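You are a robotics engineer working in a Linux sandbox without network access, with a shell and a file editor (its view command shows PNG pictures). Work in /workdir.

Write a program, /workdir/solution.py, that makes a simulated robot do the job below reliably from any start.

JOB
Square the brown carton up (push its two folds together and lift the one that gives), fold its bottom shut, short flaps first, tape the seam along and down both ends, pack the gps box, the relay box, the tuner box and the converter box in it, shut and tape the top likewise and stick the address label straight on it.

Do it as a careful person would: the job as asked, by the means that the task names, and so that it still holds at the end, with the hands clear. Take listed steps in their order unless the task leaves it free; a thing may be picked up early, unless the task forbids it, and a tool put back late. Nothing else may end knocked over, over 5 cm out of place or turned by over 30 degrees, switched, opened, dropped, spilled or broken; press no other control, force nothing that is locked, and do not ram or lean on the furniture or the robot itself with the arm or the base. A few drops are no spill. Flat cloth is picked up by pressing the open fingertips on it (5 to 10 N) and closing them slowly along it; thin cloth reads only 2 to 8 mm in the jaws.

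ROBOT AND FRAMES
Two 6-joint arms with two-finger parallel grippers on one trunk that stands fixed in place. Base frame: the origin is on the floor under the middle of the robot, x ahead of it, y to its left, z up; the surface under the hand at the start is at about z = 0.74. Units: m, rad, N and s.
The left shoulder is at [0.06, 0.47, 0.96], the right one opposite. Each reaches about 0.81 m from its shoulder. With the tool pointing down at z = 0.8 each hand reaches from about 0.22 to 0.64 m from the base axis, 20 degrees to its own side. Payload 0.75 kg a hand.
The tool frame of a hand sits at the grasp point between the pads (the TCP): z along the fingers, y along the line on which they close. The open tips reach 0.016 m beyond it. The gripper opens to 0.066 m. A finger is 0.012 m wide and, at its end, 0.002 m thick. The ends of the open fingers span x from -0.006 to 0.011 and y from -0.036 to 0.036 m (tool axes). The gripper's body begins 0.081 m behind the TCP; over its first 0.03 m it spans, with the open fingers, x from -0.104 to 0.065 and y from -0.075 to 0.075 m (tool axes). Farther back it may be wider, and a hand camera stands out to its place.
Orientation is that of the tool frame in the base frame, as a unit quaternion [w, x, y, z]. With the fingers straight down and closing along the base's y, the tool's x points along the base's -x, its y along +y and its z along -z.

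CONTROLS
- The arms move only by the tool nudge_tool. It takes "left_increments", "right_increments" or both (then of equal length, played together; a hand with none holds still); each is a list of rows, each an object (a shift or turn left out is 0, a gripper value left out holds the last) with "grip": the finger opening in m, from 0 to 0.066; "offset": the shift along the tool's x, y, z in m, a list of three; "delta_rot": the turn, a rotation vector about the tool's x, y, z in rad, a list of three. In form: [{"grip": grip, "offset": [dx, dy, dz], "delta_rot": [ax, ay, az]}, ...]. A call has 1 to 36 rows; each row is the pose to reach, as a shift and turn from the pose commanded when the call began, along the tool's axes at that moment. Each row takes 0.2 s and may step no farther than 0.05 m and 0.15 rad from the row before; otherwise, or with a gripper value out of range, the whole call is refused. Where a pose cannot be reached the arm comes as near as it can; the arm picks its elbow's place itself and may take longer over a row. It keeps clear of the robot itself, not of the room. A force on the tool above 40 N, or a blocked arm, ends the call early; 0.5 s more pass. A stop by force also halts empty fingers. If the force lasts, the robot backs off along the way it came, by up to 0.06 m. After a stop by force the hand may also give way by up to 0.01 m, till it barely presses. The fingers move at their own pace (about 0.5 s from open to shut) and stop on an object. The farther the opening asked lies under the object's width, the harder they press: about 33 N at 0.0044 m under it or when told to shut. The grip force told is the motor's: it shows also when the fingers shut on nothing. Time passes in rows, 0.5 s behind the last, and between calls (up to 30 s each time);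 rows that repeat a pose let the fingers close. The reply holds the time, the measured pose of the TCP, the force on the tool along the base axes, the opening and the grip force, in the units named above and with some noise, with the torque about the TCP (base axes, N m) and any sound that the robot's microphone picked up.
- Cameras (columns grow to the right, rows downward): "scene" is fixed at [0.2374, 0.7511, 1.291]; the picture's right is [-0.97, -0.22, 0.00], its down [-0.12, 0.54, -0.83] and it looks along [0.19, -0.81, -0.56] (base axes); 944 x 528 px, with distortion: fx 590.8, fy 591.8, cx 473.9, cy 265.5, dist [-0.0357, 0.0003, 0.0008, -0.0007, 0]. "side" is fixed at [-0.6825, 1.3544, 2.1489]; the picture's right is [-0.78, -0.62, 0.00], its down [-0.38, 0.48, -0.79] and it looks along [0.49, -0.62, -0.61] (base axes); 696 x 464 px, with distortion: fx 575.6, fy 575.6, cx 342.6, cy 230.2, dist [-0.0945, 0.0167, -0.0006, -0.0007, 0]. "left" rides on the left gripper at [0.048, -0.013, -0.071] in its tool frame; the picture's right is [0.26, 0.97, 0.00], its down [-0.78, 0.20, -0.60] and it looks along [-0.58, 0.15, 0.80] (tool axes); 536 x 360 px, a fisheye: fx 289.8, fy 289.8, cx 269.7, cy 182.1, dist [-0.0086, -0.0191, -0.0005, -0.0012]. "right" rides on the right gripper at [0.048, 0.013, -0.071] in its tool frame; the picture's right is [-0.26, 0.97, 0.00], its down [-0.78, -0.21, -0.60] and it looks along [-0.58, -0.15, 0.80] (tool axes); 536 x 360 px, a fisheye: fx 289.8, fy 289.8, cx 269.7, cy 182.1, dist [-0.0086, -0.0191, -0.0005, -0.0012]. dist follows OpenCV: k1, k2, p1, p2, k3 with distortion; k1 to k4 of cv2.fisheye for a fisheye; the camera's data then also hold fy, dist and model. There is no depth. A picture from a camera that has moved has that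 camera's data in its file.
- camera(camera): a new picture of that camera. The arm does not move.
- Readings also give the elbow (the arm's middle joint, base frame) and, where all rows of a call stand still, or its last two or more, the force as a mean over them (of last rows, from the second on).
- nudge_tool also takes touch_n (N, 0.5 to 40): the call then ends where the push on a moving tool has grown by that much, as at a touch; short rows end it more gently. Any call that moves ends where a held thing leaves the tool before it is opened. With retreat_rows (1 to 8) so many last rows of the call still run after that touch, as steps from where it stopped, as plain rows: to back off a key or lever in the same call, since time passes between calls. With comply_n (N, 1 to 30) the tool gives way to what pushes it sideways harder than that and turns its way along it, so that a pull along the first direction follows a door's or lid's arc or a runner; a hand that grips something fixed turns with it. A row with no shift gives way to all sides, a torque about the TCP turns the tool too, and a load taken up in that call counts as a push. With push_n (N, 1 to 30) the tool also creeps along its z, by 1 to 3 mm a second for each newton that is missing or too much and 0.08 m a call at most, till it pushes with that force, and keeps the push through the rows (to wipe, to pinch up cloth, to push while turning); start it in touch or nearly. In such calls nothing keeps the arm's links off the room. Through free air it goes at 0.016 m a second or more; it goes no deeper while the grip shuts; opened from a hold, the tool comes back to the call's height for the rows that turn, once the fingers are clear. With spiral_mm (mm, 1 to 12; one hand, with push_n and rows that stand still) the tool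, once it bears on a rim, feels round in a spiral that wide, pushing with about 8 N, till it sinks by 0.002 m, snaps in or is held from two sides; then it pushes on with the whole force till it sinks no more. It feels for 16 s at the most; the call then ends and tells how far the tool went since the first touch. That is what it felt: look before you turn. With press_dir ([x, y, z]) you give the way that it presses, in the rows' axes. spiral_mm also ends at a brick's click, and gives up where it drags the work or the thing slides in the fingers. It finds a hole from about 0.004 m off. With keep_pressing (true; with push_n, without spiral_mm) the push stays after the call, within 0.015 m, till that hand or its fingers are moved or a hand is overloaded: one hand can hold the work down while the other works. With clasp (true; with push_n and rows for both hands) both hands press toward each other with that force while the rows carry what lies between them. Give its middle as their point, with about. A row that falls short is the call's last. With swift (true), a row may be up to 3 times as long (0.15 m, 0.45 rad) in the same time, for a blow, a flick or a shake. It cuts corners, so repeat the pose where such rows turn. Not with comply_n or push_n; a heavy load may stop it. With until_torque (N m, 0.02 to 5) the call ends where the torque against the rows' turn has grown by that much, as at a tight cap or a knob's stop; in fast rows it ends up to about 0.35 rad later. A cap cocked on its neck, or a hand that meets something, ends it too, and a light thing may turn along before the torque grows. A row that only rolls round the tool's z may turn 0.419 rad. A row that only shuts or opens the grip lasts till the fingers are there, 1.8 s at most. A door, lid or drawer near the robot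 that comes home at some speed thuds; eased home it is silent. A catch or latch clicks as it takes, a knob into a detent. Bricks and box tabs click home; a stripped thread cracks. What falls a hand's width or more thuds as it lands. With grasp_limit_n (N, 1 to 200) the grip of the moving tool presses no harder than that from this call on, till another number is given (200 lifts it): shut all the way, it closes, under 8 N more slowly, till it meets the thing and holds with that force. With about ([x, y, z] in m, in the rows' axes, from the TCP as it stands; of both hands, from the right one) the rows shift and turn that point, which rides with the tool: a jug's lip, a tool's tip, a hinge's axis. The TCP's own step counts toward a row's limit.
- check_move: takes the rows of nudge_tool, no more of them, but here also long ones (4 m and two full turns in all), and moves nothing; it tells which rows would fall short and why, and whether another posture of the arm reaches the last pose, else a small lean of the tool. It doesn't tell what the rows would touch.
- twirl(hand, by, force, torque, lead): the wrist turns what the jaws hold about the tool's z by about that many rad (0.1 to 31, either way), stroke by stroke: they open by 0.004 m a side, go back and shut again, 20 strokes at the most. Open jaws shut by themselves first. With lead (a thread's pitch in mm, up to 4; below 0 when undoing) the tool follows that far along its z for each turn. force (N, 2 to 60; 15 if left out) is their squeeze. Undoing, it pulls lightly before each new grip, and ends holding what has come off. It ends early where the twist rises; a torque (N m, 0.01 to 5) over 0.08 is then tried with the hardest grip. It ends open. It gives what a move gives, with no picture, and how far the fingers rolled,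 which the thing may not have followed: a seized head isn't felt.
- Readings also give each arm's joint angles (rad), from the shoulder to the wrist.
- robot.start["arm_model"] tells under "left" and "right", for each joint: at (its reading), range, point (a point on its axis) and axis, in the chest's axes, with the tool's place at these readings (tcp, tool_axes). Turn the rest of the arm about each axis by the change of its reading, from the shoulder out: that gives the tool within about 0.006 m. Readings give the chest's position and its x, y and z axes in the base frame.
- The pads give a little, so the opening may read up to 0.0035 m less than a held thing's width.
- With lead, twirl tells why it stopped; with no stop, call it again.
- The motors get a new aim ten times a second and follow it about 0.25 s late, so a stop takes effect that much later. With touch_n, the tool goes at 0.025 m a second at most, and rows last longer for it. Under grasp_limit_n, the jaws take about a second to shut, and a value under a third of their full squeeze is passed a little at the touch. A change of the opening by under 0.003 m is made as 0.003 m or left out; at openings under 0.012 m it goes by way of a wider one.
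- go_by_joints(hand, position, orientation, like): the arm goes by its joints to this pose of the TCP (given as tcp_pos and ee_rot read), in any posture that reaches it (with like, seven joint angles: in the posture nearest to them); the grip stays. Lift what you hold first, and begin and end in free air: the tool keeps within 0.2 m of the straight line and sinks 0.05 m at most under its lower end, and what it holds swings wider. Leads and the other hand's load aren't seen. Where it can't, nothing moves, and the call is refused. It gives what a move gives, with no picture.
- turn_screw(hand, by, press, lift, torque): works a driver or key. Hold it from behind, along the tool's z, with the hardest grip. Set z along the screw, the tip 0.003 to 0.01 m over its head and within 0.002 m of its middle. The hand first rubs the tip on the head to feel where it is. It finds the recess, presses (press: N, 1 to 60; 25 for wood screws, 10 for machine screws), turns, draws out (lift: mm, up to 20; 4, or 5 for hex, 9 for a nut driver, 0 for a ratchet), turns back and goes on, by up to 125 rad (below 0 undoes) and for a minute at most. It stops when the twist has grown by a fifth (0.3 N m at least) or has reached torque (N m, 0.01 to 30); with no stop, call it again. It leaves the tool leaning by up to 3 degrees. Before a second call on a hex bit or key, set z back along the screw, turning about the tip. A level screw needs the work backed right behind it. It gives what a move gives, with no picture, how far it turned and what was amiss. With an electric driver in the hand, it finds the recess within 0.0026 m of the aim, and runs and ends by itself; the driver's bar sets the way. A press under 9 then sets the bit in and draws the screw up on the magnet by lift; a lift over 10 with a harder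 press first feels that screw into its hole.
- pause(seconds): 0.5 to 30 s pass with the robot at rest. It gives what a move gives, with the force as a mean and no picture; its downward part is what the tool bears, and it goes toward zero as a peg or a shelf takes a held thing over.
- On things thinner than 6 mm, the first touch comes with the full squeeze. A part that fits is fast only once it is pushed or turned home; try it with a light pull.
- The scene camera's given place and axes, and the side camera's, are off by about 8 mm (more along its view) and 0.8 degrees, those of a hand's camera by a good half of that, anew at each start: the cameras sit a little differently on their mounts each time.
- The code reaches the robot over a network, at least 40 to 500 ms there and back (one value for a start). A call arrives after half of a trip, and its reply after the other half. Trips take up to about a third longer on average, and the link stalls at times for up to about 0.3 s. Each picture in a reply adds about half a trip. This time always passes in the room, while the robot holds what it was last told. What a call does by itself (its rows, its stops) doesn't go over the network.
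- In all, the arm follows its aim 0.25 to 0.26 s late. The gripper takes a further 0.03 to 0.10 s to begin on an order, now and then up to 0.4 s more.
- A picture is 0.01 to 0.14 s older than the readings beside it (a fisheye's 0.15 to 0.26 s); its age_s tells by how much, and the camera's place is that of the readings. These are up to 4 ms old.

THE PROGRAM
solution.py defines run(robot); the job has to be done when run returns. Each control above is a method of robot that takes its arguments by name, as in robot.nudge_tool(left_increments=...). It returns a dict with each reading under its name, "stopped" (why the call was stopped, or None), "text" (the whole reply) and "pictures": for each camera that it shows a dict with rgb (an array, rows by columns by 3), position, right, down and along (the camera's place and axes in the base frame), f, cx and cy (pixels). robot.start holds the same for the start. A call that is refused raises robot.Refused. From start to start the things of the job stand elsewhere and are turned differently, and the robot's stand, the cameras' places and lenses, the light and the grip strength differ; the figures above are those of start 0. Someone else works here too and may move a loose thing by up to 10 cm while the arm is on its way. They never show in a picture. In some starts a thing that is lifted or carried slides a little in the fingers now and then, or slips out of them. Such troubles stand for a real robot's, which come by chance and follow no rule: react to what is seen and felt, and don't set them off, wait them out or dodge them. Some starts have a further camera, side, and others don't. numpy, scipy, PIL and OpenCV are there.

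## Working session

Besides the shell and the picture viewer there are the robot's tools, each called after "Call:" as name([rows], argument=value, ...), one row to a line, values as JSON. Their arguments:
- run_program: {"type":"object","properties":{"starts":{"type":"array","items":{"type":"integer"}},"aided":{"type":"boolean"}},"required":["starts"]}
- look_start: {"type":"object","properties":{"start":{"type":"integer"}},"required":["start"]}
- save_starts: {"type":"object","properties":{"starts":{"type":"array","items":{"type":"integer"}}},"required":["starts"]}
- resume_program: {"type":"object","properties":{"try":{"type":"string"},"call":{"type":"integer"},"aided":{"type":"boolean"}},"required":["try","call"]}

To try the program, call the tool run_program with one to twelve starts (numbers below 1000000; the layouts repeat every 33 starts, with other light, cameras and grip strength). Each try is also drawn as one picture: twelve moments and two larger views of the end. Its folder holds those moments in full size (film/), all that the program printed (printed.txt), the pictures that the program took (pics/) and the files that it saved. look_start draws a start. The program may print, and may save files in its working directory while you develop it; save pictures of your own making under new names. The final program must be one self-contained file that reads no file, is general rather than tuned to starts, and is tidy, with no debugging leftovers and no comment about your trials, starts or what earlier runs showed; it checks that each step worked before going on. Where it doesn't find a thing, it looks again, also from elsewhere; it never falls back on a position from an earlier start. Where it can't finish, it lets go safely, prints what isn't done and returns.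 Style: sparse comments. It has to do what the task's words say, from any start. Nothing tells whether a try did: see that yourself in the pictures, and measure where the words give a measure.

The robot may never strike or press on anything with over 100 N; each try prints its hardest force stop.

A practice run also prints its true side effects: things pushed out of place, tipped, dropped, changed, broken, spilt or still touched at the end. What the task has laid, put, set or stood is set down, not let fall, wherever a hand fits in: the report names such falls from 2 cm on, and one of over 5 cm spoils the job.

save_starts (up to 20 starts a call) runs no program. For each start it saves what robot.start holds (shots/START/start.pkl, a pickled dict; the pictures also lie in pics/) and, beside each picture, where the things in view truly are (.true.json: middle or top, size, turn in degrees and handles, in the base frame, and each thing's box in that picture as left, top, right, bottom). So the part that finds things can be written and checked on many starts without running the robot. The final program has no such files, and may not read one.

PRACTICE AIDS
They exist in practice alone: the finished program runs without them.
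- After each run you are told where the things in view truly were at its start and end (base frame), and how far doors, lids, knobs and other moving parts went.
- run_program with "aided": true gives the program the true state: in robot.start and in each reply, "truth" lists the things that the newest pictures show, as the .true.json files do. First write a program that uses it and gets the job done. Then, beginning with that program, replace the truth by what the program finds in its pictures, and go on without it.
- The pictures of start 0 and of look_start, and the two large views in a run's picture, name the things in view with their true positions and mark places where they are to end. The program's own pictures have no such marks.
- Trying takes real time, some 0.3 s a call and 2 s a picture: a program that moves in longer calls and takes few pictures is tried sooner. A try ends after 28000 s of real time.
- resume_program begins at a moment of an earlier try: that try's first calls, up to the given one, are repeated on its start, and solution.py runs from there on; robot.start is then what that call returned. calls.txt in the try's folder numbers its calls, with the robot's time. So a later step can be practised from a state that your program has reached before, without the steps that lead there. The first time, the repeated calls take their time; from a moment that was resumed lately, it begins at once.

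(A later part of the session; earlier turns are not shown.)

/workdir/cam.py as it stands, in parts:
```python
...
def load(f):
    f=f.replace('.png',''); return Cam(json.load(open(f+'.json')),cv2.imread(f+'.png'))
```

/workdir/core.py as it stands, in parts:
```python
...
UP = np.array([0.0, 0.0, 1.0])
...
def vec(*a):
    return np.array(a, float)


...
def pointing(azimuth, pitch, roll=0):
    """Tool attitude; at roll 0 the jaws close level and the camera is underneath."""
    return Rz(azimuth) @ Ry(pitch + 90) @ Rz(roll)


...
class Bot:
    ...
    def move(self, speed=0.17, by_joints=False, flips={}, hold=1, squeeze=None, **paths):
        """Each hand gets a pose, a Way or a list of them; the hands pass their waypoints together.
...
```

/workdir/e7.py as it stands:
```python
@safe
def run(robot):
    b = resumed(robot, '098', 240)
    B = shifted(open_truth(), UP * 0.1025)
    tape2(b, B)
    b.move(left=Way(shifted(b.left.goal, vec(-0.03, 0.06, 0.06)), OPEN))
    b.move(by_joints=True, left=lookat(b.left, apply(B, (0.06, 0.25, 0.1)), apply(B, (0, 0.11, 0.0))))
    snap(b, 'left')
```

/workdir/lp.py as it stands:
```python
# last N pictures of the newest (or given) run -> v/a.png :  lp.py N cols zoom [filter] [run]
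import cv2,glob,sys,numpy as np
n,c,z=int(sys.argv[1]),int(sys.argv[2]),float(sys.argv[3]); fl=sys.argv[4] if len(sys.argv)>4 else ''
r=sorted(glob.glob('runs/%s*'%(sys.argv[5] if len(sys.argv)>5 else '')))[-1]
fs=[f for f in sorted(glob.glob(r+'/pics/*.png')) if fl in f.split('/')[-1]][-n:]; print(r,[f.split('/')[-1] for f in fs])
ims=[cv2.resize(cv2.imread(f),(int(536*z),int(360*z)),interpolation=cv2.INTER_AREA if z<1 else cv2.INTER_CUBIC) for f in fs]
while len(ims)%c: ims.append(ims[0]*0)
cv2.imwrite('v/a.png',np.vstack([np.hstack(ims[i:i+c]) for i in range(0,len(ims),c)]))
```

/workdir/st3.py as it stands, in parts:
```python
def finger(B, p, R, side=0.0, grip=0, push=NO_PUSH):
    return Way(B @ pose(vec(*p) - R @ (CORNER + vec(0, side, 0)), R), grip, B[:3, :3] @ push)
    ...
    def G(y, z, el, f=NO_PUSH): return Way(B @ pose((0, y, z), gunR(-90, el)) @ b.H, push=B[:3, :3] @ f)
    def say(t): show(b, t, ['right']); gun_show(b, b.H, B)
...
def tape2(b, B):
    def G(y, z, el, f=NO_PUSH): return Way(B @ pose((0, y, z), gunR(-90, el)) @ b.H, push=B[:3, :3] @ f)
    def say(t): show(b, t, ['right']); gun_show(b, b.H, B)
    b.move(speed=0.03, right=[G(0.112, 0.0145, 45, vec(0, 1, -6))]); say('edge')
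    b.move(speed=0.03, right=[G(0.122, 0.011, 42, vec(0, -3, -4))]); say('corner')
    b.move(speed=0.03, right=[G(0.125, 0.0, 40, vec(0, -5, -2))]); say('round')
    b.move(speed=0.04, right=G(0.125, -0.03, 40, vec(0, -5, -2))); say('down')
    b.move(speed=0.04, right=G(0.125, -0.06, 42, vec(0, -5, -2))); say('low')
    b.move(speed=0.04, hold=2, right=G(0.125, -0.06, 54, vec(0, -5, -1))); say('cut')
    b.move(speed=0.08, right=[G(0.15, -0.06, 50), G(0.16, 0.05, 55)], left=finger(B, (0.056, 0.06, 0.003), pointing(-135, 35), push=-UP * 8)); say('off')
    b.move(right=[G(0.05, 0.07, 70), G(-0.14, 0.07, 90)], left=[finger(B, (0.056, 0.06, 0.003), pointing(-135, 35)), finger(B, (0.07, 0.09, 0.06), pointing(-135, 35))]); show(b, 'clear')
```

Call:
resume_program(try="098_start34", call=240, aided=true)

```text
start 34: the program ran to its end; ended at 519 s after 11 calls; force stops 0; side effects: pc gun is still touched; picture: runs/101_start34/film.png
truly, at the start (base frame, m): brown carton middle [0.462, 0.041, 0.742], turned -86.0 degrees; gps box middle [0.508, 0.296, 0.76], turned 106.0 degrees; brown carton inside top [0.418, 0.038, 0.818], turned -86.0 degrees; relay box middle [0.475, 0.381, 0.757], turned 106.0 degrees; tuner box middle [0.39, 0.26, 0.756], turned 106.0 degrees; converter box middle [0.358, 0.347, 0.762], turned 106.0 degrees; address label middle [0.334, -0.519, 0.815], turned -104.0 degrees; brown carton back bottom flap middle [0.385, -0.115, 0.751], turned to 0.0 degrees (shut 90.0, open 0.0); brown carton front bottom flap middle [0.373, 0.034, 0.742], turned to 0.0 degrees (shut 90.0, open 0.0); brown carton left bottom flap middle [0.375, 0.07, 0.748], turned to 0.0 degrees (shut 90.0, open 0.0); brown carton right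 bottom flap middle [0.392, -0.15, 0.744], turned to -0.0 degrees (shut 90.0, open 0.0); black order tray middle [0.43, 0.321, 0.747], turned 106.0 degrees; brown carton back wall middle [0.474, -0.108, 0.751], turned to 178.0 degrees (shut 90.0, open 0.0); brown carton left wall middle [0.459, 0.076, 0.748], turned to 2.0 degrees (shut 90.0, open 0.0); brown carton left top flap middle [0.544, 0.083, 0.748], turned to 0.0 degrees (shut 90.0, open 0.0); brown carton back top flap middle [0.562, -0.101, 0.751], turned to 0.0 degrees (shut 90.0, open 0.0)
truly, at the end (base frame, m): brown carton middle [0.473, -0.006, 0.792], turned -55.0 degrees; relay box middle [0.399, 0.012, 0.76], turned 128.0 degrees; address label middle [0.334, -0.519, 0.815], turned -104.0 degrees; red tape gun middle [0.523, -0.207, 1.053], turned 58.0 degrees; brown carton left top flap middle [0.371, 0.01, 0.839], turned to 90.3 degrees (shut 90.0, open 0.0); brown carton left wall middle [0.348, 0.04, 0.792], turned to 87.5 degrees (shut 90.0, open 0.0); brown carton front top flap middle [0.442, -0.027, 0.843], turned to 90.3 degrees (shut 90.0, open 0.0); brown carton back top flap middle [0.382, -0.077, 0.843], turned to 90.2 degrees (shut 90.0, open 0.0); brown carton back wall middle [0.35, -0.098, 0.792], turned to 92.5 degrees (shut 90.0, open 0.0); brown carton back bottom flap middle [0.382, -0.077, 0.742], turned to 90.0 degrees (shut 90.0, open 0.0); brown carton right top flap middle [0.452, -0.113, 0.839], turned to 90.1 degrees (shut 90.0, open 0.0); black order tray middle [0.43, 0.321, 0.747], turned 106.0 degrees; brown carton right bottom flap middle [0.452, -0.113, 0.745], turned to 89.7 degrees (shut 90.0, open 0.0); brown carton right wall middle [0.475, -0.144, 0.792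], turned to 87.5 degrees (shut 90.0, open 0.0); carton leaflet middle [0.74, 0.08, 0.873], turned -95.0 degrees; teal t-shirt middle [0.779, -0.283, 0.775], its own corners (two of the hem, then the upper outer ends) [[0.86, -0.288, 0.742], [0.784, -0.306, 0.741], [0.763, -0.185, 0.741], [0.84, -0.356, 0.743]], the middle of its top edge [0.687, -0.231, 0.742], 17% lying open
truly, parts that move: brown carton back bottom flap turns from 90 (shut) to 0 (open) degrees: 0 at the start, 0 to 90 on the way, 90 at the end; brown carton front bottom flap turns from 90 (shut) to 0 (open) degrees: 0 at the start, 0 to 90 on the way, 90 at the end; brown carton left bottom flap turns from 90 (shut) to 0 (open) degrees: 0 at the start, 0 to 89.8 on the way, 89.7 at the end; brown carton right bottom flap turns from 90 (shut) to 0 (open) degrees: -0 at the start, -0 to 89.8 on the way, 89.7 at the end; brown carton back wall turns from 90 (shut) to 0 (open) degrees: 178 at the start, 92.5 to 178 on the way, 92.5 at the end; brown carton left wall turns from 90 (shut) to 0 (open) degrees: 2 at the start, 2 to 87.5 on the way, 87.5 at the end; brown carton left top flap turns from 90 (shut) to 0 (open) degrees: 0 at the start, -0.1 to 149.2 on the way, 90.3 at the end; brown carton back top flap turns from 90 (shut) to 0 (open) degrees: 0 at the start, -1.1 to 90.3 on the way, 90.2 at the end
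EXTRA rip
edge [241 t494] r6,0,11 F0,-5,-3 | ktf=90 fbf=90 ftf=90 lbf=90 ltf=90 lw=88 rtf=90 473,-6,792 y-55 t90
   roller [-15. 129.  -2.] el 49 off [-2.  2.  7.] [ 0. -1.  1.] w21.6 [0.23, 0.03, 0.06]
corner [242 t496] r-6,4,10 F-2,-3,-3 |
   roller [-10. 127.  -5.] el 45 off [-3. -3.  8.] [ 0. -1. -1.] w21.6 [0.51, 0.32, -0.05]
round [243 t498] r-9,4,7 F-2,-4,-3 |
   roller [ -6. 126. -12.] el 43 off [-3. -8.  7.] [ 0. -1. -2.] w22.2 [0.63, 0.57, 0.01]
down [244 t499] r-8,4,6 F-2,2,-2 |
   roller [ -5. 127. -42.] el 43 off [ -3. -11.   7.] [ 0. -1. -3.] w22.2 [0.56, 0.58, 0.07]
low [245 t501] r-7,4,6 F-2,3,-2 |
   roller [ -9. 127. -71.] el 45 off [ -4. -13.   9.] [ 0. -2. -4.] w22.2 [0.58, 0.5, 0.07]
cut [246 t503] r5,-2,2 F-3,10,-5 |
   roller [ -8. 133. -63.] el 55 off [ -4. -12.   6.] [ 0. -1. -4.] w22.2 [0.57, 0.28, -0.02]
off [247 t506] r1,-1,3 F0,1,-7 |
   roller [ -5. 171.  44.] el 58 off [ -3. -11.   5.] [ 0. -1. -3.] w22.2 [0.24, 0.0, -0.09]
EXTRA snap
clear [248 t511] l1,1,0 F5,-4,-2 r0,1,2 F-2,-1,-4 |
```

```bash
cd /workdir && python3 lp.py 1 1 1.2
```

```text
runs/101_start34 ['305_left.png']
```

View /workdir/v/a.png

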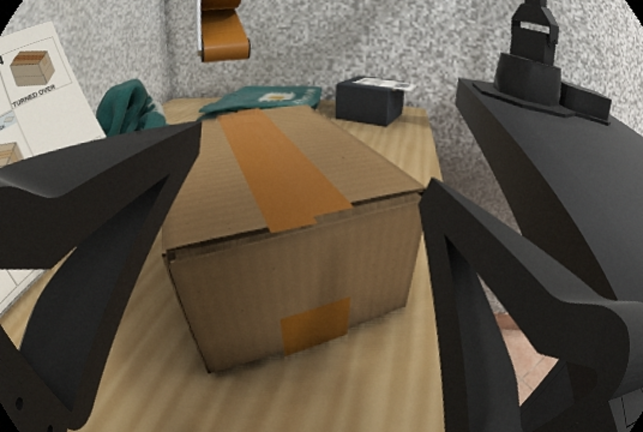

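```bash
cd /workdir && python3 - <<'EOF'
s=open('st3.py').read()
a=s.index("    b.move(speed=0.03, right=[G(0.112")
e=s.index("    b.move(speed=0.08, right=[G(0.15, -0.06")
s=s[:a]+'''    b.move(speed=0.03, right=[G(0.108, 0.0145, 45, vec(0, 0, -5))]); say('edge')
    b.move(speed=0.03, right=[G(0.122, 0.013, 35, vec(0, -3, -3))]); say('corner')
    b.move(speed=0.03, right=[G(0.125, -0.005, 30, vec(0, -5, -1))]); say('round')
    b.move(speed=0.04, right=G(0.125, -0.025, 30, vec(0, -5, -1))); say('down')
    b.move(speed=0.04, right=G(0.125, -0.042, 31, vec(0, -5, -1))); say('low')
    b.move(speed=0.04, hold=2, right=G(0.125, -0.045, 55, vec(0, -5, -1))); say('cut')
'''+s[e:]
s=s.replace("G(0.15, -0.06, 50)","G(0.15, -0.045, 55)")
open('st3.py','w').write(s)
EOF
./mk st1.py st2.py st3.py st4.py e7.py; python3 dry.py 098 240 | cut -c1-150 | grep -v '\[[0-9]* t'
```

```text
left moment 12.0@16 |q4|min 0.88@13 q3max 2.05@20 q5max 3.01@22
right moment 13.7@7 |q4|min 0.46@16 q3max 1.38@13 q5max 2.19@5
```

Call:
resume_program(try="098_start34", call=240, aided=true)

```text
start 34: the program ran to its end; ended at 519 s after 11 calls; force stops 0; side effects: pc gun is still touched; picture: runs/102_start34/film.png
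truly, at the start (base frame, m): brown carton middle [0.462, 0.041, 0.742], turned -86.0 degrees; gps box middle [0.508, 0.296, 0.76], turned 106.0 degrees; brown carton inside top [0.418, 0.038, 0.818], turned -86.0 degrees; relay box middle [0.475, 0.381, 0.757], turned 106.0 degrees; tuner box middle [0.39, 0.26, 0.756], turned 106.0 degrees; converter box middle [0.358, 0.347, 0.762], turned 106.0 degrees; address label middle [0.334, -0.519, 0.815], turned -104.0 degrees; brown carton back bottom flap middle [0.385, -0.115, 0.751], turned to 0.0 degrees (shut 90.0, open 0.0); brown carton front bottom flap middle [0.373, 0.034, 0.742], turned to 0.0 degrees (shut 90.0, open 0.0); brown carton left bottom flap middle [0.375, 0.07, 0.748], turned to 0.0 degrees (shut 90.0, open 0.0); brown carton right bottom flap middle [0.392, -0.15, 0.744], turned to -0.0 degrees (shut 90.0, open 0.0); black order tray middle [0.43, 0.321, 0.747], turned 106.0 degrees; brown carton back wall middle [0.474, -0.108, 0.751], turned to 178.0 degrees (shut 90.0, open 0.0); brown carton left wall middle [0.459, 0.076, 0.748], turned to 2.0 degrees (shut 90.0, open 0.0); brown carton left top flap middle [0.544, 0.083, 0.748], turned to 0.0 degrees (shut 90.0, open 0.0); brown carton back top flap middle [0.562, -0.101, 0.751], turned to 0.0 degrees (shut 90.0, open 0.0)
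truly, at the end (base frame, m): brown carton middle [0.473, -0.006, 0.792], turned -55.0 degrees; address label middle [0.334, -0.519, 0.815], turned -104.0 degrees; red tape gun middle [0.523, -0.208, 1.049], turned 49.0 degrees; brown carton left top flap middle [0.371, 0.01, 0.839], turned to 90.3 degrees (shut 90.0, open 0.0); brown carton left wall middle [0.348, 0.04, 0.792], turned to 87.5 degrees (shut 90.0, open 0.0); brown carton front top flap middle [0.442, -0.027, 0.843], turned to 90.3 degrees (shut 90.0, open 0.0); brown carton back top flap middle [0.382, -0.076, 0.843], turned to 90.2 degrees (shut 90.0, open 0.0); brown carton back wall middle [0.35, -0.098, 0.792], turned to 92.5 degrees (shut 90.0, open 0.0); brown carton back bottom flap middle [0.382, -0.076, 0.742], turned to 90.0 degrees (shut 90.0, open 0.0); black order tray middle [0.43, 0.321, 0.747], turned 106.0 degrees; carton leaflet middle [0.74, 0.08, 0.873], turned -95.0 degrees; teal t-shirt middle [0.779, -0.283, 0.775], its own corners (two of the hem, then the upper outer ends) [[0.86, -0.288, 0.742], [0.784, -0.306, 0.741], [0.763, -0.185, 0.741], [0.84, -0.356, 0.743]], the middle of its top edge [0.687, -0.231, 0.742], 17% lying open
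truly, parts that move: brown carton back bottom flap turns from 90 (shut) to 0 (open) degrees: 0 at the start, 0 to 90 on the way, 90 at the end; brown carton front bottom flap turns from 90 (shut) to 0 (open) degrees: 0 at the start, 0 to 90 on the way, 90 at the end; brown carton left bottom flap turns from 90 (shut) to 0 (open) degrees: 0 at the start, 0 to 89.7 on the way, 89.7 at the end; brown carton right bottom flap turns from 90 (shut) to 0 (open) degrees: -0 at the start, -0 to -0 on the way, -0 at the end; brown carton back wall turns from 90 (shut) to 0 (open) degrees: 178 at the start, 92.5 to 178 on the way, 92.5 at the end; brown carton left wall turns from 90 (shut) to 0 (open) degrees: 2 at the start, 2 to 87.5 on the way, 87.5 at the end; brown carton left top flap turns from 90 (shut) to 0 (open) degrees: 0 at the start, 0 to 90.3 on the way, 90.3 at the end; brown carton back top flap turns from 90 (shut) to 0 (open) degrees: 0 at the start, 0 to 90.3 on the way, 90.2 at the end
EXTRA rip
edge [241 t494] r-2,2,3 F0,-6,0 | kbf=90 ktf=90 fbf=90 ftf=90 lbf=90 ltf=90 lw=88 473,-6,792 y-55 t90
   roller [-10. 105.  15.] el 44 off [-1.  6.  9.] [ 0. -2.  2.] w21.9 [-0.11, -0.24, 0.08]
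corner [242 t497] r-14,6,5 F-1,-5,-1 |
   roller [ -4. 107.  14.] el 33 off [-2.  2.  7.] [ 0. -1.  1.] w21.6 [0.06, -0.01, 0.08]
round [243 t499] r-23,9,0 F-1,-7,0 |
   roller [-0. 94. 15.] el 23 off [-2.  4.  8.] [ 0. -1.  1.] w21.6 [-0.14, 0.0, -0.12]
EXTRA rip
down [244 t500] r-21,7,-6 F0,-6,4 |
   roller [-2. 89. 15.] el 19 off [-2. 12. 11.] [ 0. -2.  3.] w22.2 [-0.69, -0.24, 0.15]
low [245 t501] r-19,6,-7 F-1,1,4 dq[ 0.03  0.01 -0.    0.02  0.01  0.17] |
   roller [-2. 82. 15.] el 14 off [-1. 23. 10.] [ 0. -2.  7.] w22.8 [-0.8, -0.38, 0.08]
EXTRA rip, rip
cut [246 t504] r-17,6,-16 F0,5,4 dq[0.03 0.02 0.   0.02 0.01 0.19] |
   roller [ 0. 57. 14.] el 34 off [-2. 32. 11.] [ 0. -3. 10.] w23.7 [-0.72, -0.55, -0.01]
EXTRA rip
off [247 t507] r0,0,3 F0,0,-7 |
   roller [ -4. 171.  41.] el 59 off [ -2. -13.   2.] [-0.  0. -4.] w22.5 [0.24, 0.01, -0.09]
EXTRA snap
clear [248 t512] l1,1,1 F5,-4,-2 r0,2,3 F-1,0,-4 |
```

```bash
cd /workdir && python3 lp.py 1 1 1.2
```

```text
runs/102_start34 ['305_left.png']
```

View /workdir/v/a.png

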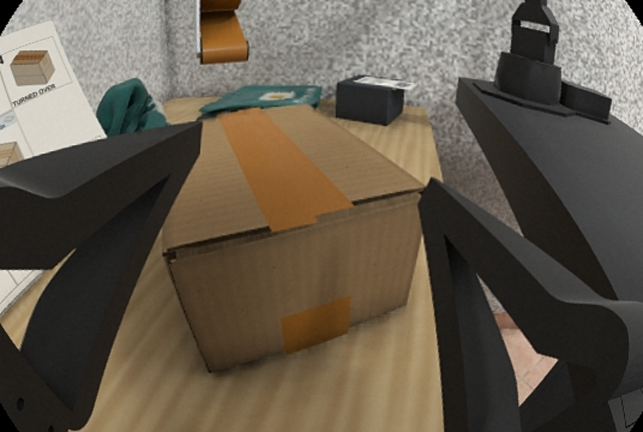

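```bash
cd /workdir && python3 - <<'EOF'
s=open('st3.py').read()
a=s.index("    b.move(speed=0.03, right=[G(0.108")
e=s.index("    b.move(speed=0.04, right=G(0.125, -0.025")
s=s[:a]+'''    b.move(speed=0.04, right=[G(0.105, 0.0145, 48, vec(0, 0, -5)), G(0.135, 0.02, 40), G(0.135, -0.008, 32)]); say('over')
    b.move(speed=0.03, right=[G(0.125, -0.01, 30, vec(0, -5, -1))]); say('round')
'''+s[e:]
open('st3.py','w').write(s)
EOF
./mk st1.py st2.py st3.py st4.py e7.py; python3 dry.py 098 240 | cut -c1-150 | grep -v '\[[0-9]* t'
```

```text
left moment 12.0@15 |q4|min 0.88@12 q3max 2.05@19 q5max 3.01@21
right moment 13.7@0 |q4|min 0.46@15 q3max 1.38@12 q5max 2.18@4
```

Call:
resume_program(try="098_start34", call=240, aided=true)

```text
start 34: the program ran to its end; ended at 519 s after 10 calls; force stops 0; side effects: pc gun is still touched; picture: runs/103_start34/film.png
truly, at the start (base frame, m): brown carton middle [0.462, 0.041, 0.742], turned -86.0 degrees; gps box middle [0.508, 0.296, 0.76], turned 106.0 degrees; brown carton inside top [0.418, 0.038, 0.818], turned -86.0 degrees; relay box middle [0.475, 0.381, 0.757], turned 106.0 degrees; tuner box middle [0.39, 0.26, 0.756], turned 106.0 degrees; converter box middle [0.358, 0.347, 0.762], turned 106.0 degrees; address label middle [0.334, -0.519, 0.815], turned -104.0 degrees; brown carton back bottom flap middle [0.385, -0.115, 0.751], turned to 0.0 degrees (shut 90.0, open 0.0); brown carton front bottom flap middle [0.373, 0.034, 0.742], turned to 0.0 degrees (shut 90.0, open 0.0); brown carton left bottom flap middle [0.375, 0.07, 0.748], turned to 0.0 degrees (shut 90.0, open 0.0); brown carton right bottom flap middle [0.392, -0.15, 0.744], turned to -0.0 degrees (shut 90.0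, open 0.0); black order tray middle [0.43, 0.321, 0.747], turned 106.0 degrees; brown carton back wall middle [0.474, -0.108, 0.751], turned to 178.0 degrees (shut 90.0, open 0.0); brown carton left wall middle [0.459, 0.076, 0.748], turned to 2.0 degrees (shut 90.0, open 0.0); brown carton left top flap middle [0.544, 0.083, 0.748], turned to 0.0 degrees (shut 90.0, open 0.0); brown carton back top flap middle [0.562, -0.101, 0.751], turned to 0.0 degrees (shut 90.0, open 0.0)
truly, at the end (base frame, m): brown carton middle [0.473, -0.006, 0.792], turned -55.0 degrees; address label middle [0.334, -0.519, 0.815], turned -104.0 degrees; red tape gun middle [0.523, -0.206, 1.052], turned 53.0 degrees; brown carton left top flap middle [0.371, 0.01, 0.839], turned to 90.3 degrees (shut 90.0, open 0.0); brown carton left wall middle [0.348, 0.04, 0.792], turned to 87.5 degrees (shut 90.0, open 0.0); brown carton front top flap middle [0.442, -0.027, 0.843], turned to 90.3 degrees (shut 90.0, open 0.0); brown carton back top flap middle [0.382, -0.077, 0.843], turned to 90.2 degrees (shut 90.0, open 0.0); brown carton back wall middle [0.35, -0.098, 0.792], turned to 92.5 degrees (shut 90.0, open 0.0); brown carton back bottom flap middle [0.382, -0.077, 0.742], turned to 90.0 degrees (shut 90.0, open 0.0); black order tray middle [0.43, 0.321, 0.747], turned 106.0 degrees; carton leaflet middle [0.74, 0.08, 0.873], turned -95.0 degrees; teal t-shirt middle [0.779, -0.283, 0.775], its own corners (two of the hem, then the upper outer ends) [[0.86, -0.288, 0.742], [0.784, -0.306, 0.741], [0.763, -0.185, 0.741], [0.84, -0.356, 0.743]], the middle of its top edge [0.687, -0.231, 0.742], 17% lying open
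truly, parts that move: brown carton back bottom flap turns from 90 (shut) to 0 (open) degrees: 0 at the start, 0 to 90 on the way, 90 at the end; brown carton front bottom flap turns from 90 (shut) to 0 (open) degrees: 0 at the start, 0 to 90 on the way, 90 at the end; brown carton left bottom flap turns from 90 (shut) to 0 (open) degrees: 0 at the start, 0 to 89.7 on the way, 89.7 at the end; brown carton right bottom flap turns from 90 (shut) to 0 (open) degrees: -0 at the start, -0 to -0 on the way, -0 at the end; brown carton back wall turns from 90 (shut) to 0 (open) degrees: 178 at the start, 92.5 to 178 on the way, 92.5 at the end; brown carton left wall turns from 90 (shut) to 0 (open) degrees: 2 at the start, 2 to 87.5 on the way, 87.5 at the end; brown carton left top flap turns from 90 (shut) to 0 (open) degrees: 0 at the start, 0 to 90.3 on the way, 90.3 at the end; brown carton back top flap turns from 90 (shut) to 0 (open) degrees: 0 at the start, 0 to 90.3 on the way, 90.2 at the end
over [241 t496] r0,0,0 F0,-7,-3 | kbf=90 ktf=90 fbf=90 ftf=90 lbf=90 ltf=90 lw=88 473,-6,792 y-55 t90
   roller [ -6. 135.  -4.] el 31 off [-2.  3.  6.] [ 0. -1.  1.] w21.6 [0.26, 0.1, 0.14]
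round [242 t498] r-3,2,2 F-3,7,-2 |
   roller [ -8. 126. -15.] el 31 off [-3. -6.  7.] [ 0. -1. -2.] w22.2 [0.61, 0.45, 0.0]
EXTRA rip
down [243 t499] r-5,3,6 F-3,0,-2 |
   roller [ -9. 126. -34.] el 32 off [-4. -8.  7.] [ 0. -1. -2.] w22.2 [0.58, 0.55, 0.0]
low [244 t500] r-5,3,4 F-2,3,-2 |
   roller [ -7. 126. -50.] el 33 off [-3. -8.  7.] [ 0. -1. -2.] w22.2 [0.59, 0.46, -0.09]
EXTRA snap
cut [245 t503] r-1,1,7 F-2,10,-6 |
   roller [ -8. 131. -53.] el 57 off [ -5. -14.   6.] [ 0. -1. -4.] w22.5 [0.63, 0.44, -0.11]
off [246 t506] r0,-1,4 F0,1,-6 |
   roller [ -7. 173.  42.] el 59 off [ -4. -12.   7.] [ 0. -1. -4.] w22.5 [0.2, 0.04, -0.13]
clear [247 t511] l1,1,1 F4,-3,-3 r0,1,3 F-1,0,-4 |
```

```bash
cd /workdir && python3 lp.py 1 1 1.2
```

```text
runs/103_start34 ['304_left.png']
```

View /workdir/v/a.png

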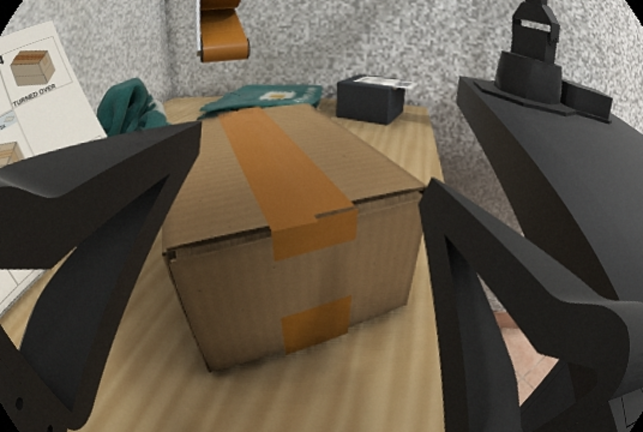

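```bash
cd /workdir
python3 - <<'EOF'
s=open('st3.py').read()
a=s.index("    b.move(speed=0.04, hold=2, right=G(0.125, -0.045, 55")
e=s.index("    b.move(right=[G(0.05, 0.07, 70)")
s=s[:a]+'''    b.move(speed=0.04, right=[G(0.127, -0.06, 35, vec(0, -2, 0)), G(0.132, -0.078, 39)]); say('drawn')
    b.move(speed=0.04, right=[G(0.16, -0.075, 50)]); say('cut')
    b.move(speed=0.08, right=[G(0.165, 0.05, 55)], left=finger(B, (0.056, 0.06, 0.003), pointing(-135, 35), push=-UP * 8)); say('off')
'''+s[e:]
open('st3.py','w').write(s)
EOF
./mk st1.py st2.py st3.py st4.py e7.py; python3 dry.py 098 240 | cut -c1-150 | grep -v '\[[0-9]* t'
```

```text
left moment 12.0@15 |q4|min 0.88@12 q3max 2.05@20 q5max 3.01@21
right moment 13.7@0 |q4|min 0.46@15 q3max 1.39@12 q5max 2.18@4
```

Call:
resume_program(try="098_start34", call=240, aided=true)

```text
start 34: the program ran to its end; ended at 519 s after 11 calls; force stops 0; side effects: pc gun is still touched; picture: runs/104_start34/film.png
truly, at the start (base frame, m): brown carton middle [0.462, 0.041, 0.742], turned -86.0 degrees; gps box middle [0.508, 0.296, 0.76], turned 106.0 degrees; brown carton inside top [0.418, 0.038, 0.818], turned -86.0 degrees; relay box middle [0.475, 0.381, 0.757], turned 106.0 degrees; tuner box middle [0.39, 0.26, 0.756], turned 106.0 degrees; converter box middle [0.358, 0.347, 0.762], turned 106.0 degrees; address label middle [0.334, -0.519, 0.815], turned -104.0 degrees; brown carton back bottom flap middle [0.385, -0.115, 0.751], turned to 0.0 degrees (shut 90.0, open 0.0); brown carton front bottom flap middle [0.373, 0.034, 0.742], turned to 0.0 degrees (shut 90.0, open 0.0); brown carton left bottom flap middle [0.375, 0.07, 0.748], turned to 0.0 degrees (shut 90.0,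 open 0.0); brown carton right bottom flap middle [0.392, -0.15, 0.744], turned to -0.0 degrees (shut 90.0, open 0.0); black order tray middle [0.43, 0.321, 0.747], turned 106.0 degrees; brown carton back wall middle [0.474, -0.108, 0.751], turned to 178.0 degrees (shut 90.0, open 0.0); brown carton left wall middle [0.459, 0.076, 0.748], turned to 2.0 degrees (shut 90.0, open 0.0); brown carton left top flap middle [0.544, 0.083, 0.748], turned to 0.0 degrees (shut 90.0, open 0.0); brown carton back top flap middle [0.562, -0.101, 0.751], turned to 0.0 degrees (shut 90.0, open 0.0)
truly, at the end (base frame, m): brown carton middle [0.473, -0.006, 0.792], turned -55.0 degrees; address label middle [0.334, -0.519, 0.815], turned -104.0 degrees; red tape gun middle [0.522, -0.209, 1.052], turned 62.0 degrees; brown carton left top flap middle [0.371, 0.01, 0.839], turned to 90.3 degrees (shut 90.0, open 0.0); brown carton left wall middle [0.348, 0.04, 0.792], turned to 87.5 degrees (shut 90.0, open 0.0); brown carton front top flap middle [0.442, -0.027, 0.843], turned to 90.3 degrees (shut 90.0, open 0.0); brown carton back top flap middle [0.382, -0.076, 0.843], turned to 90.2 degrees (shut 90.0, open 0.0); brown carton back wall middle [0.35, -0.098, 0.792], turned to 92.5 degrees (shut 90.0, open 0.0); brown carton back bottom flap middle [0.382, -0.076, 0.742], turned to 90.0 degrees (shut 90.0, open 0.0); black order tray middle [0.43, 0.321, 0.747], turned 106.0 degrees; carton leaflet middle [0.74, 0.08, 0.873], turned -95.0 degrees; teal t-shirt middle [0.779, -0.283, 0.775], its own corners (two of the hem, then the upper outer ends) [[0.86, -0.288, 0.742], [0.784, -0.306, 0.741], [0.763, -0.185, 0.741], [0.84, -0.356, 0.743]], the middle of its top edge [0.687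, -0.231, 0.742], 17% lying open
truly, parts that move: brown carton back bottom flap turns from 90 (shut) to 0 (open) degrees: 0 at the start, 0 to 90 on the way, 90 at the end; brown carton front bottom flap turns from 90 (shut) to 0 (open) degrees: 0 at the start, 0 to 90 on the way, 90 at the end; brown carton left bottom flap turns from 90 (shut) to 0 (open) degrees: 0 at the start, 0 to 89.7 on the way, 89.7 at the end; brown carton right bottom flap turns from 90 (shut) to 0 (open) degrees: -0 at the start, -0 to -0 on the way, -0 at the end; brown carton back wall turns from 90 (shut) to 0 (open) degrees: 178 at the start, 92.5 to 178 on the way, 92.5 at the end; brown carton left wall turns from 90 (shut) to 0 (open) degrees: 2 at the start, 2 to 87.5 on the way, 87.5 at the end; brown carton left top flap turns from 90 (shut) to 0 (open) degrees: 0 at the start, 0 to 90.3 on the way, 90.3 at the end; brown carton back top flap turns from 90 (shut) to 0 (open) degrees: 0 at the start, 0 to 90.3 on the way, 90.2 at the end
over [241 t496] r0,1,1 F0,-6,-3 | kbf=90 ktf=90 fbf=90 ftf=90 lbf=90 ltf=90 lw=88 473,-6,792 y-55 t90
   roller [ -8. 135.  -7.] el 32 off [-2.  1.  7.] [ 0. -1.  0.] w21.6 [0.32, 0.06, -0.1]
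EXTRA rip
round [242 t498] r-3,2,3 F-3,3,-2 |
   roller [ -8. 127. -17.] el 32 off [-3. -8.  8.] [ 0. -1. -2.] w21.9 [0.57, 0.44, 0.1]
down [243 t499] r-3,2,2 F-3,1,-2 |
   roller [ -8. 127. -31.] el 31 off [-3. -7.  8.] [ 0. -1. -2.] w22.2 [0.56, 0.54, 0.0]
low [244 t500] r-4,2,3 F-2,2,-2 |
   roller [ -8. 126. -48.] el 32 off [-4. -8.  8.] [ 0. -1. -2.] w22.2 [0.54, 0.56, 0.07]
drawn [245 t502] r-4,2,1 F0,-1,-2 |
   roller [ -7. 137. -83.] el 41 off [ -4. -10.   7.] [ 0. -1. -3.] w22.2 [0.25, 0.18, -0.02]
cut [246 t504] r0,0,4 F1,7,-8 |
   roller [ -9. 168. -81.] el 52 off [-4. -8.  7.] [ 0. -1. -2.] w22.2 [0.24, 0.0, -0.07]
off [247 t507] r0,-1,4 F0,1,-7 |
   roller [ -8. 175.  44.] el 57 off [-3. -8.  7.] [ 0. -1. -2.] w22.2 [0.22, 0.03, -0.09]
EXTRA snap
clear [248 t511] l1,1,0 F4,-2,-2 r0,2,3 F-2,-1,-6 |
```

```bash
cd /workdir && python3 lp.py 1 1 1.2
```

```text
runs/104_start34 ['305_left.png']
```

View /workdir/v/a.png

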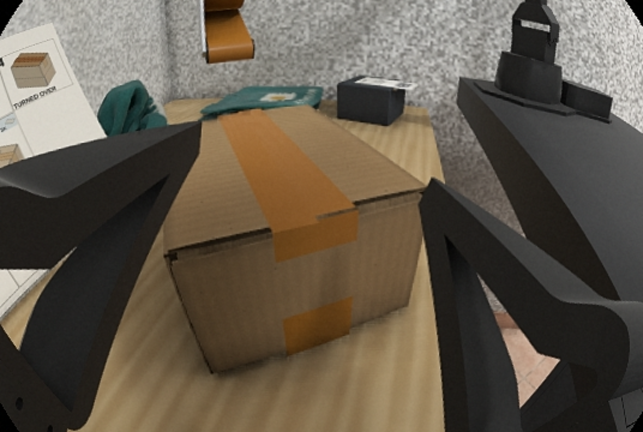

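```bash
cd /workdir && cat cam.py | head -50; ls runs/104_start34/pics; python3 -c "
import json;print({k:v for k,v in json.load(open('runs/104_start34/pics/305_left.json')).items()})"
```

```text
import json
from kin import *
class Cam:
    def __init__(s,d,img=None):
        s.p=np.array(d['position'],float); M=np.column_stack([d['right'],d['down'],d['along']]); U,_,V=np.linalg.svd(M); s.R=U@V
        s.f=np.array([d['f'],d.get('fy',d['f'])]); s.c=np.array([d['cx'],d['cy']]); s.k=np.array(d['dist'],float); s.fish=d['model']=='fisheye'; s.img=img
    def proj(s,P):
        X=(np.asarray(P,float)-s.p)@s.R; r=np.hypot(X[...,0],X[...,1])+1e-12; k=s.k
        if s.fish:
            t=np.arctan2(r,X[...,2]); t=np.minimum(t,1.35); t2=t*t; u=X[...,:2]*(t*(1+t2*(k[0]+t2*(k[1]+t2*(k[2]+t2*k[3]))))/r)[...,None]
        else:
            x,y=X[...,0]/X[...,2],X[...,1]/X[...,2]; r2=x*x+y*y; g=1+r2*(k[0]+r2*(k[1]+r2*k[4]))
            u=np.stack([x*g+2*k[2]*x*y+k[3]*(r2+2*x*x),y*g+k[2]*(r2+2*y*y)+2*k[3]*x*y],-1)
        return u*s.f+s.c
    def ray(s,uv):
        u=(np.asarray(uv,float)-s.c)/s.f; k=s.k
        if s.fish:
            r=np.hypot(u[...,0],u[...,1])+1e-12; t=r.copy()
            for _ in range(10): t2=t*t; t=r/(1+t2*(k[0]+t2*(k[1]+t2*(k[2]+t2*k[3]))))
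            d=np.concatenate([u*(np.sin(t)/r)[...,None],np.cos(t)[...,None]],-1)
        else:
            x=u.copy()
            for _ in range(8):
                r2=(x*x).sum(-1); a,b=x[...,0],x[...,1]
                x=(u-np.stack([2*k[2]*a*b+k[3]*(r2+2*a*a),k[2]*(r2+2*b*b)+2*k[3]*a*b],-1))/(1+r2*(k[0]+r2*(k[1]+r2*k[4])))[...,None]
            d=np.concatenate([x,np.ones(x.shape[:-1]+(1,))],-1); d/=np.linalg.norm(d,axis=-1,keepdims=True)
        return d@s.R.T
    def at_z(s,uv,z):
        d=s.ray(uv); return s.p+d*((z-s.p[2])/d[...,2])[...,None]
    def rect(s,o,u,v,w,h,res):
        i,j=np.meshgrid(np.arange(int(w/res)),np.arange(int(h/res)))
        P=np.asarray(o)+i[...,None]*res*np.asarray(u,float)+j[...,None]*res*np.asarray(v,float)
        m=s.proj(P).astype(np.float32); return cv2.remap(s.img,m[...,0],m[...,1],cv2.INTER_CUBIC)
def load(f):
    f=f.replace('.png',''); return Cam(json.load(open(f+'.json')),cv2.imread(f+'.png'))
305_left.json
305_left.png
{'position': [0.314, 0.1852, 0.9393], 'right': [-0.9811, -0.1913, -0.0276], 'down': [-0.0842, 0.5518, -0.8297], 'along': [0.174, -0.8118, -0.5575], 'f': 289.8, 'cx': 269.7, 'cy': 182.1, 'fy': 289.8, 'dist': [-0.0086, -0.0191, -0.0005, -0.0012], 'model': 'fisheye', 'age_s': 0.211}
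```

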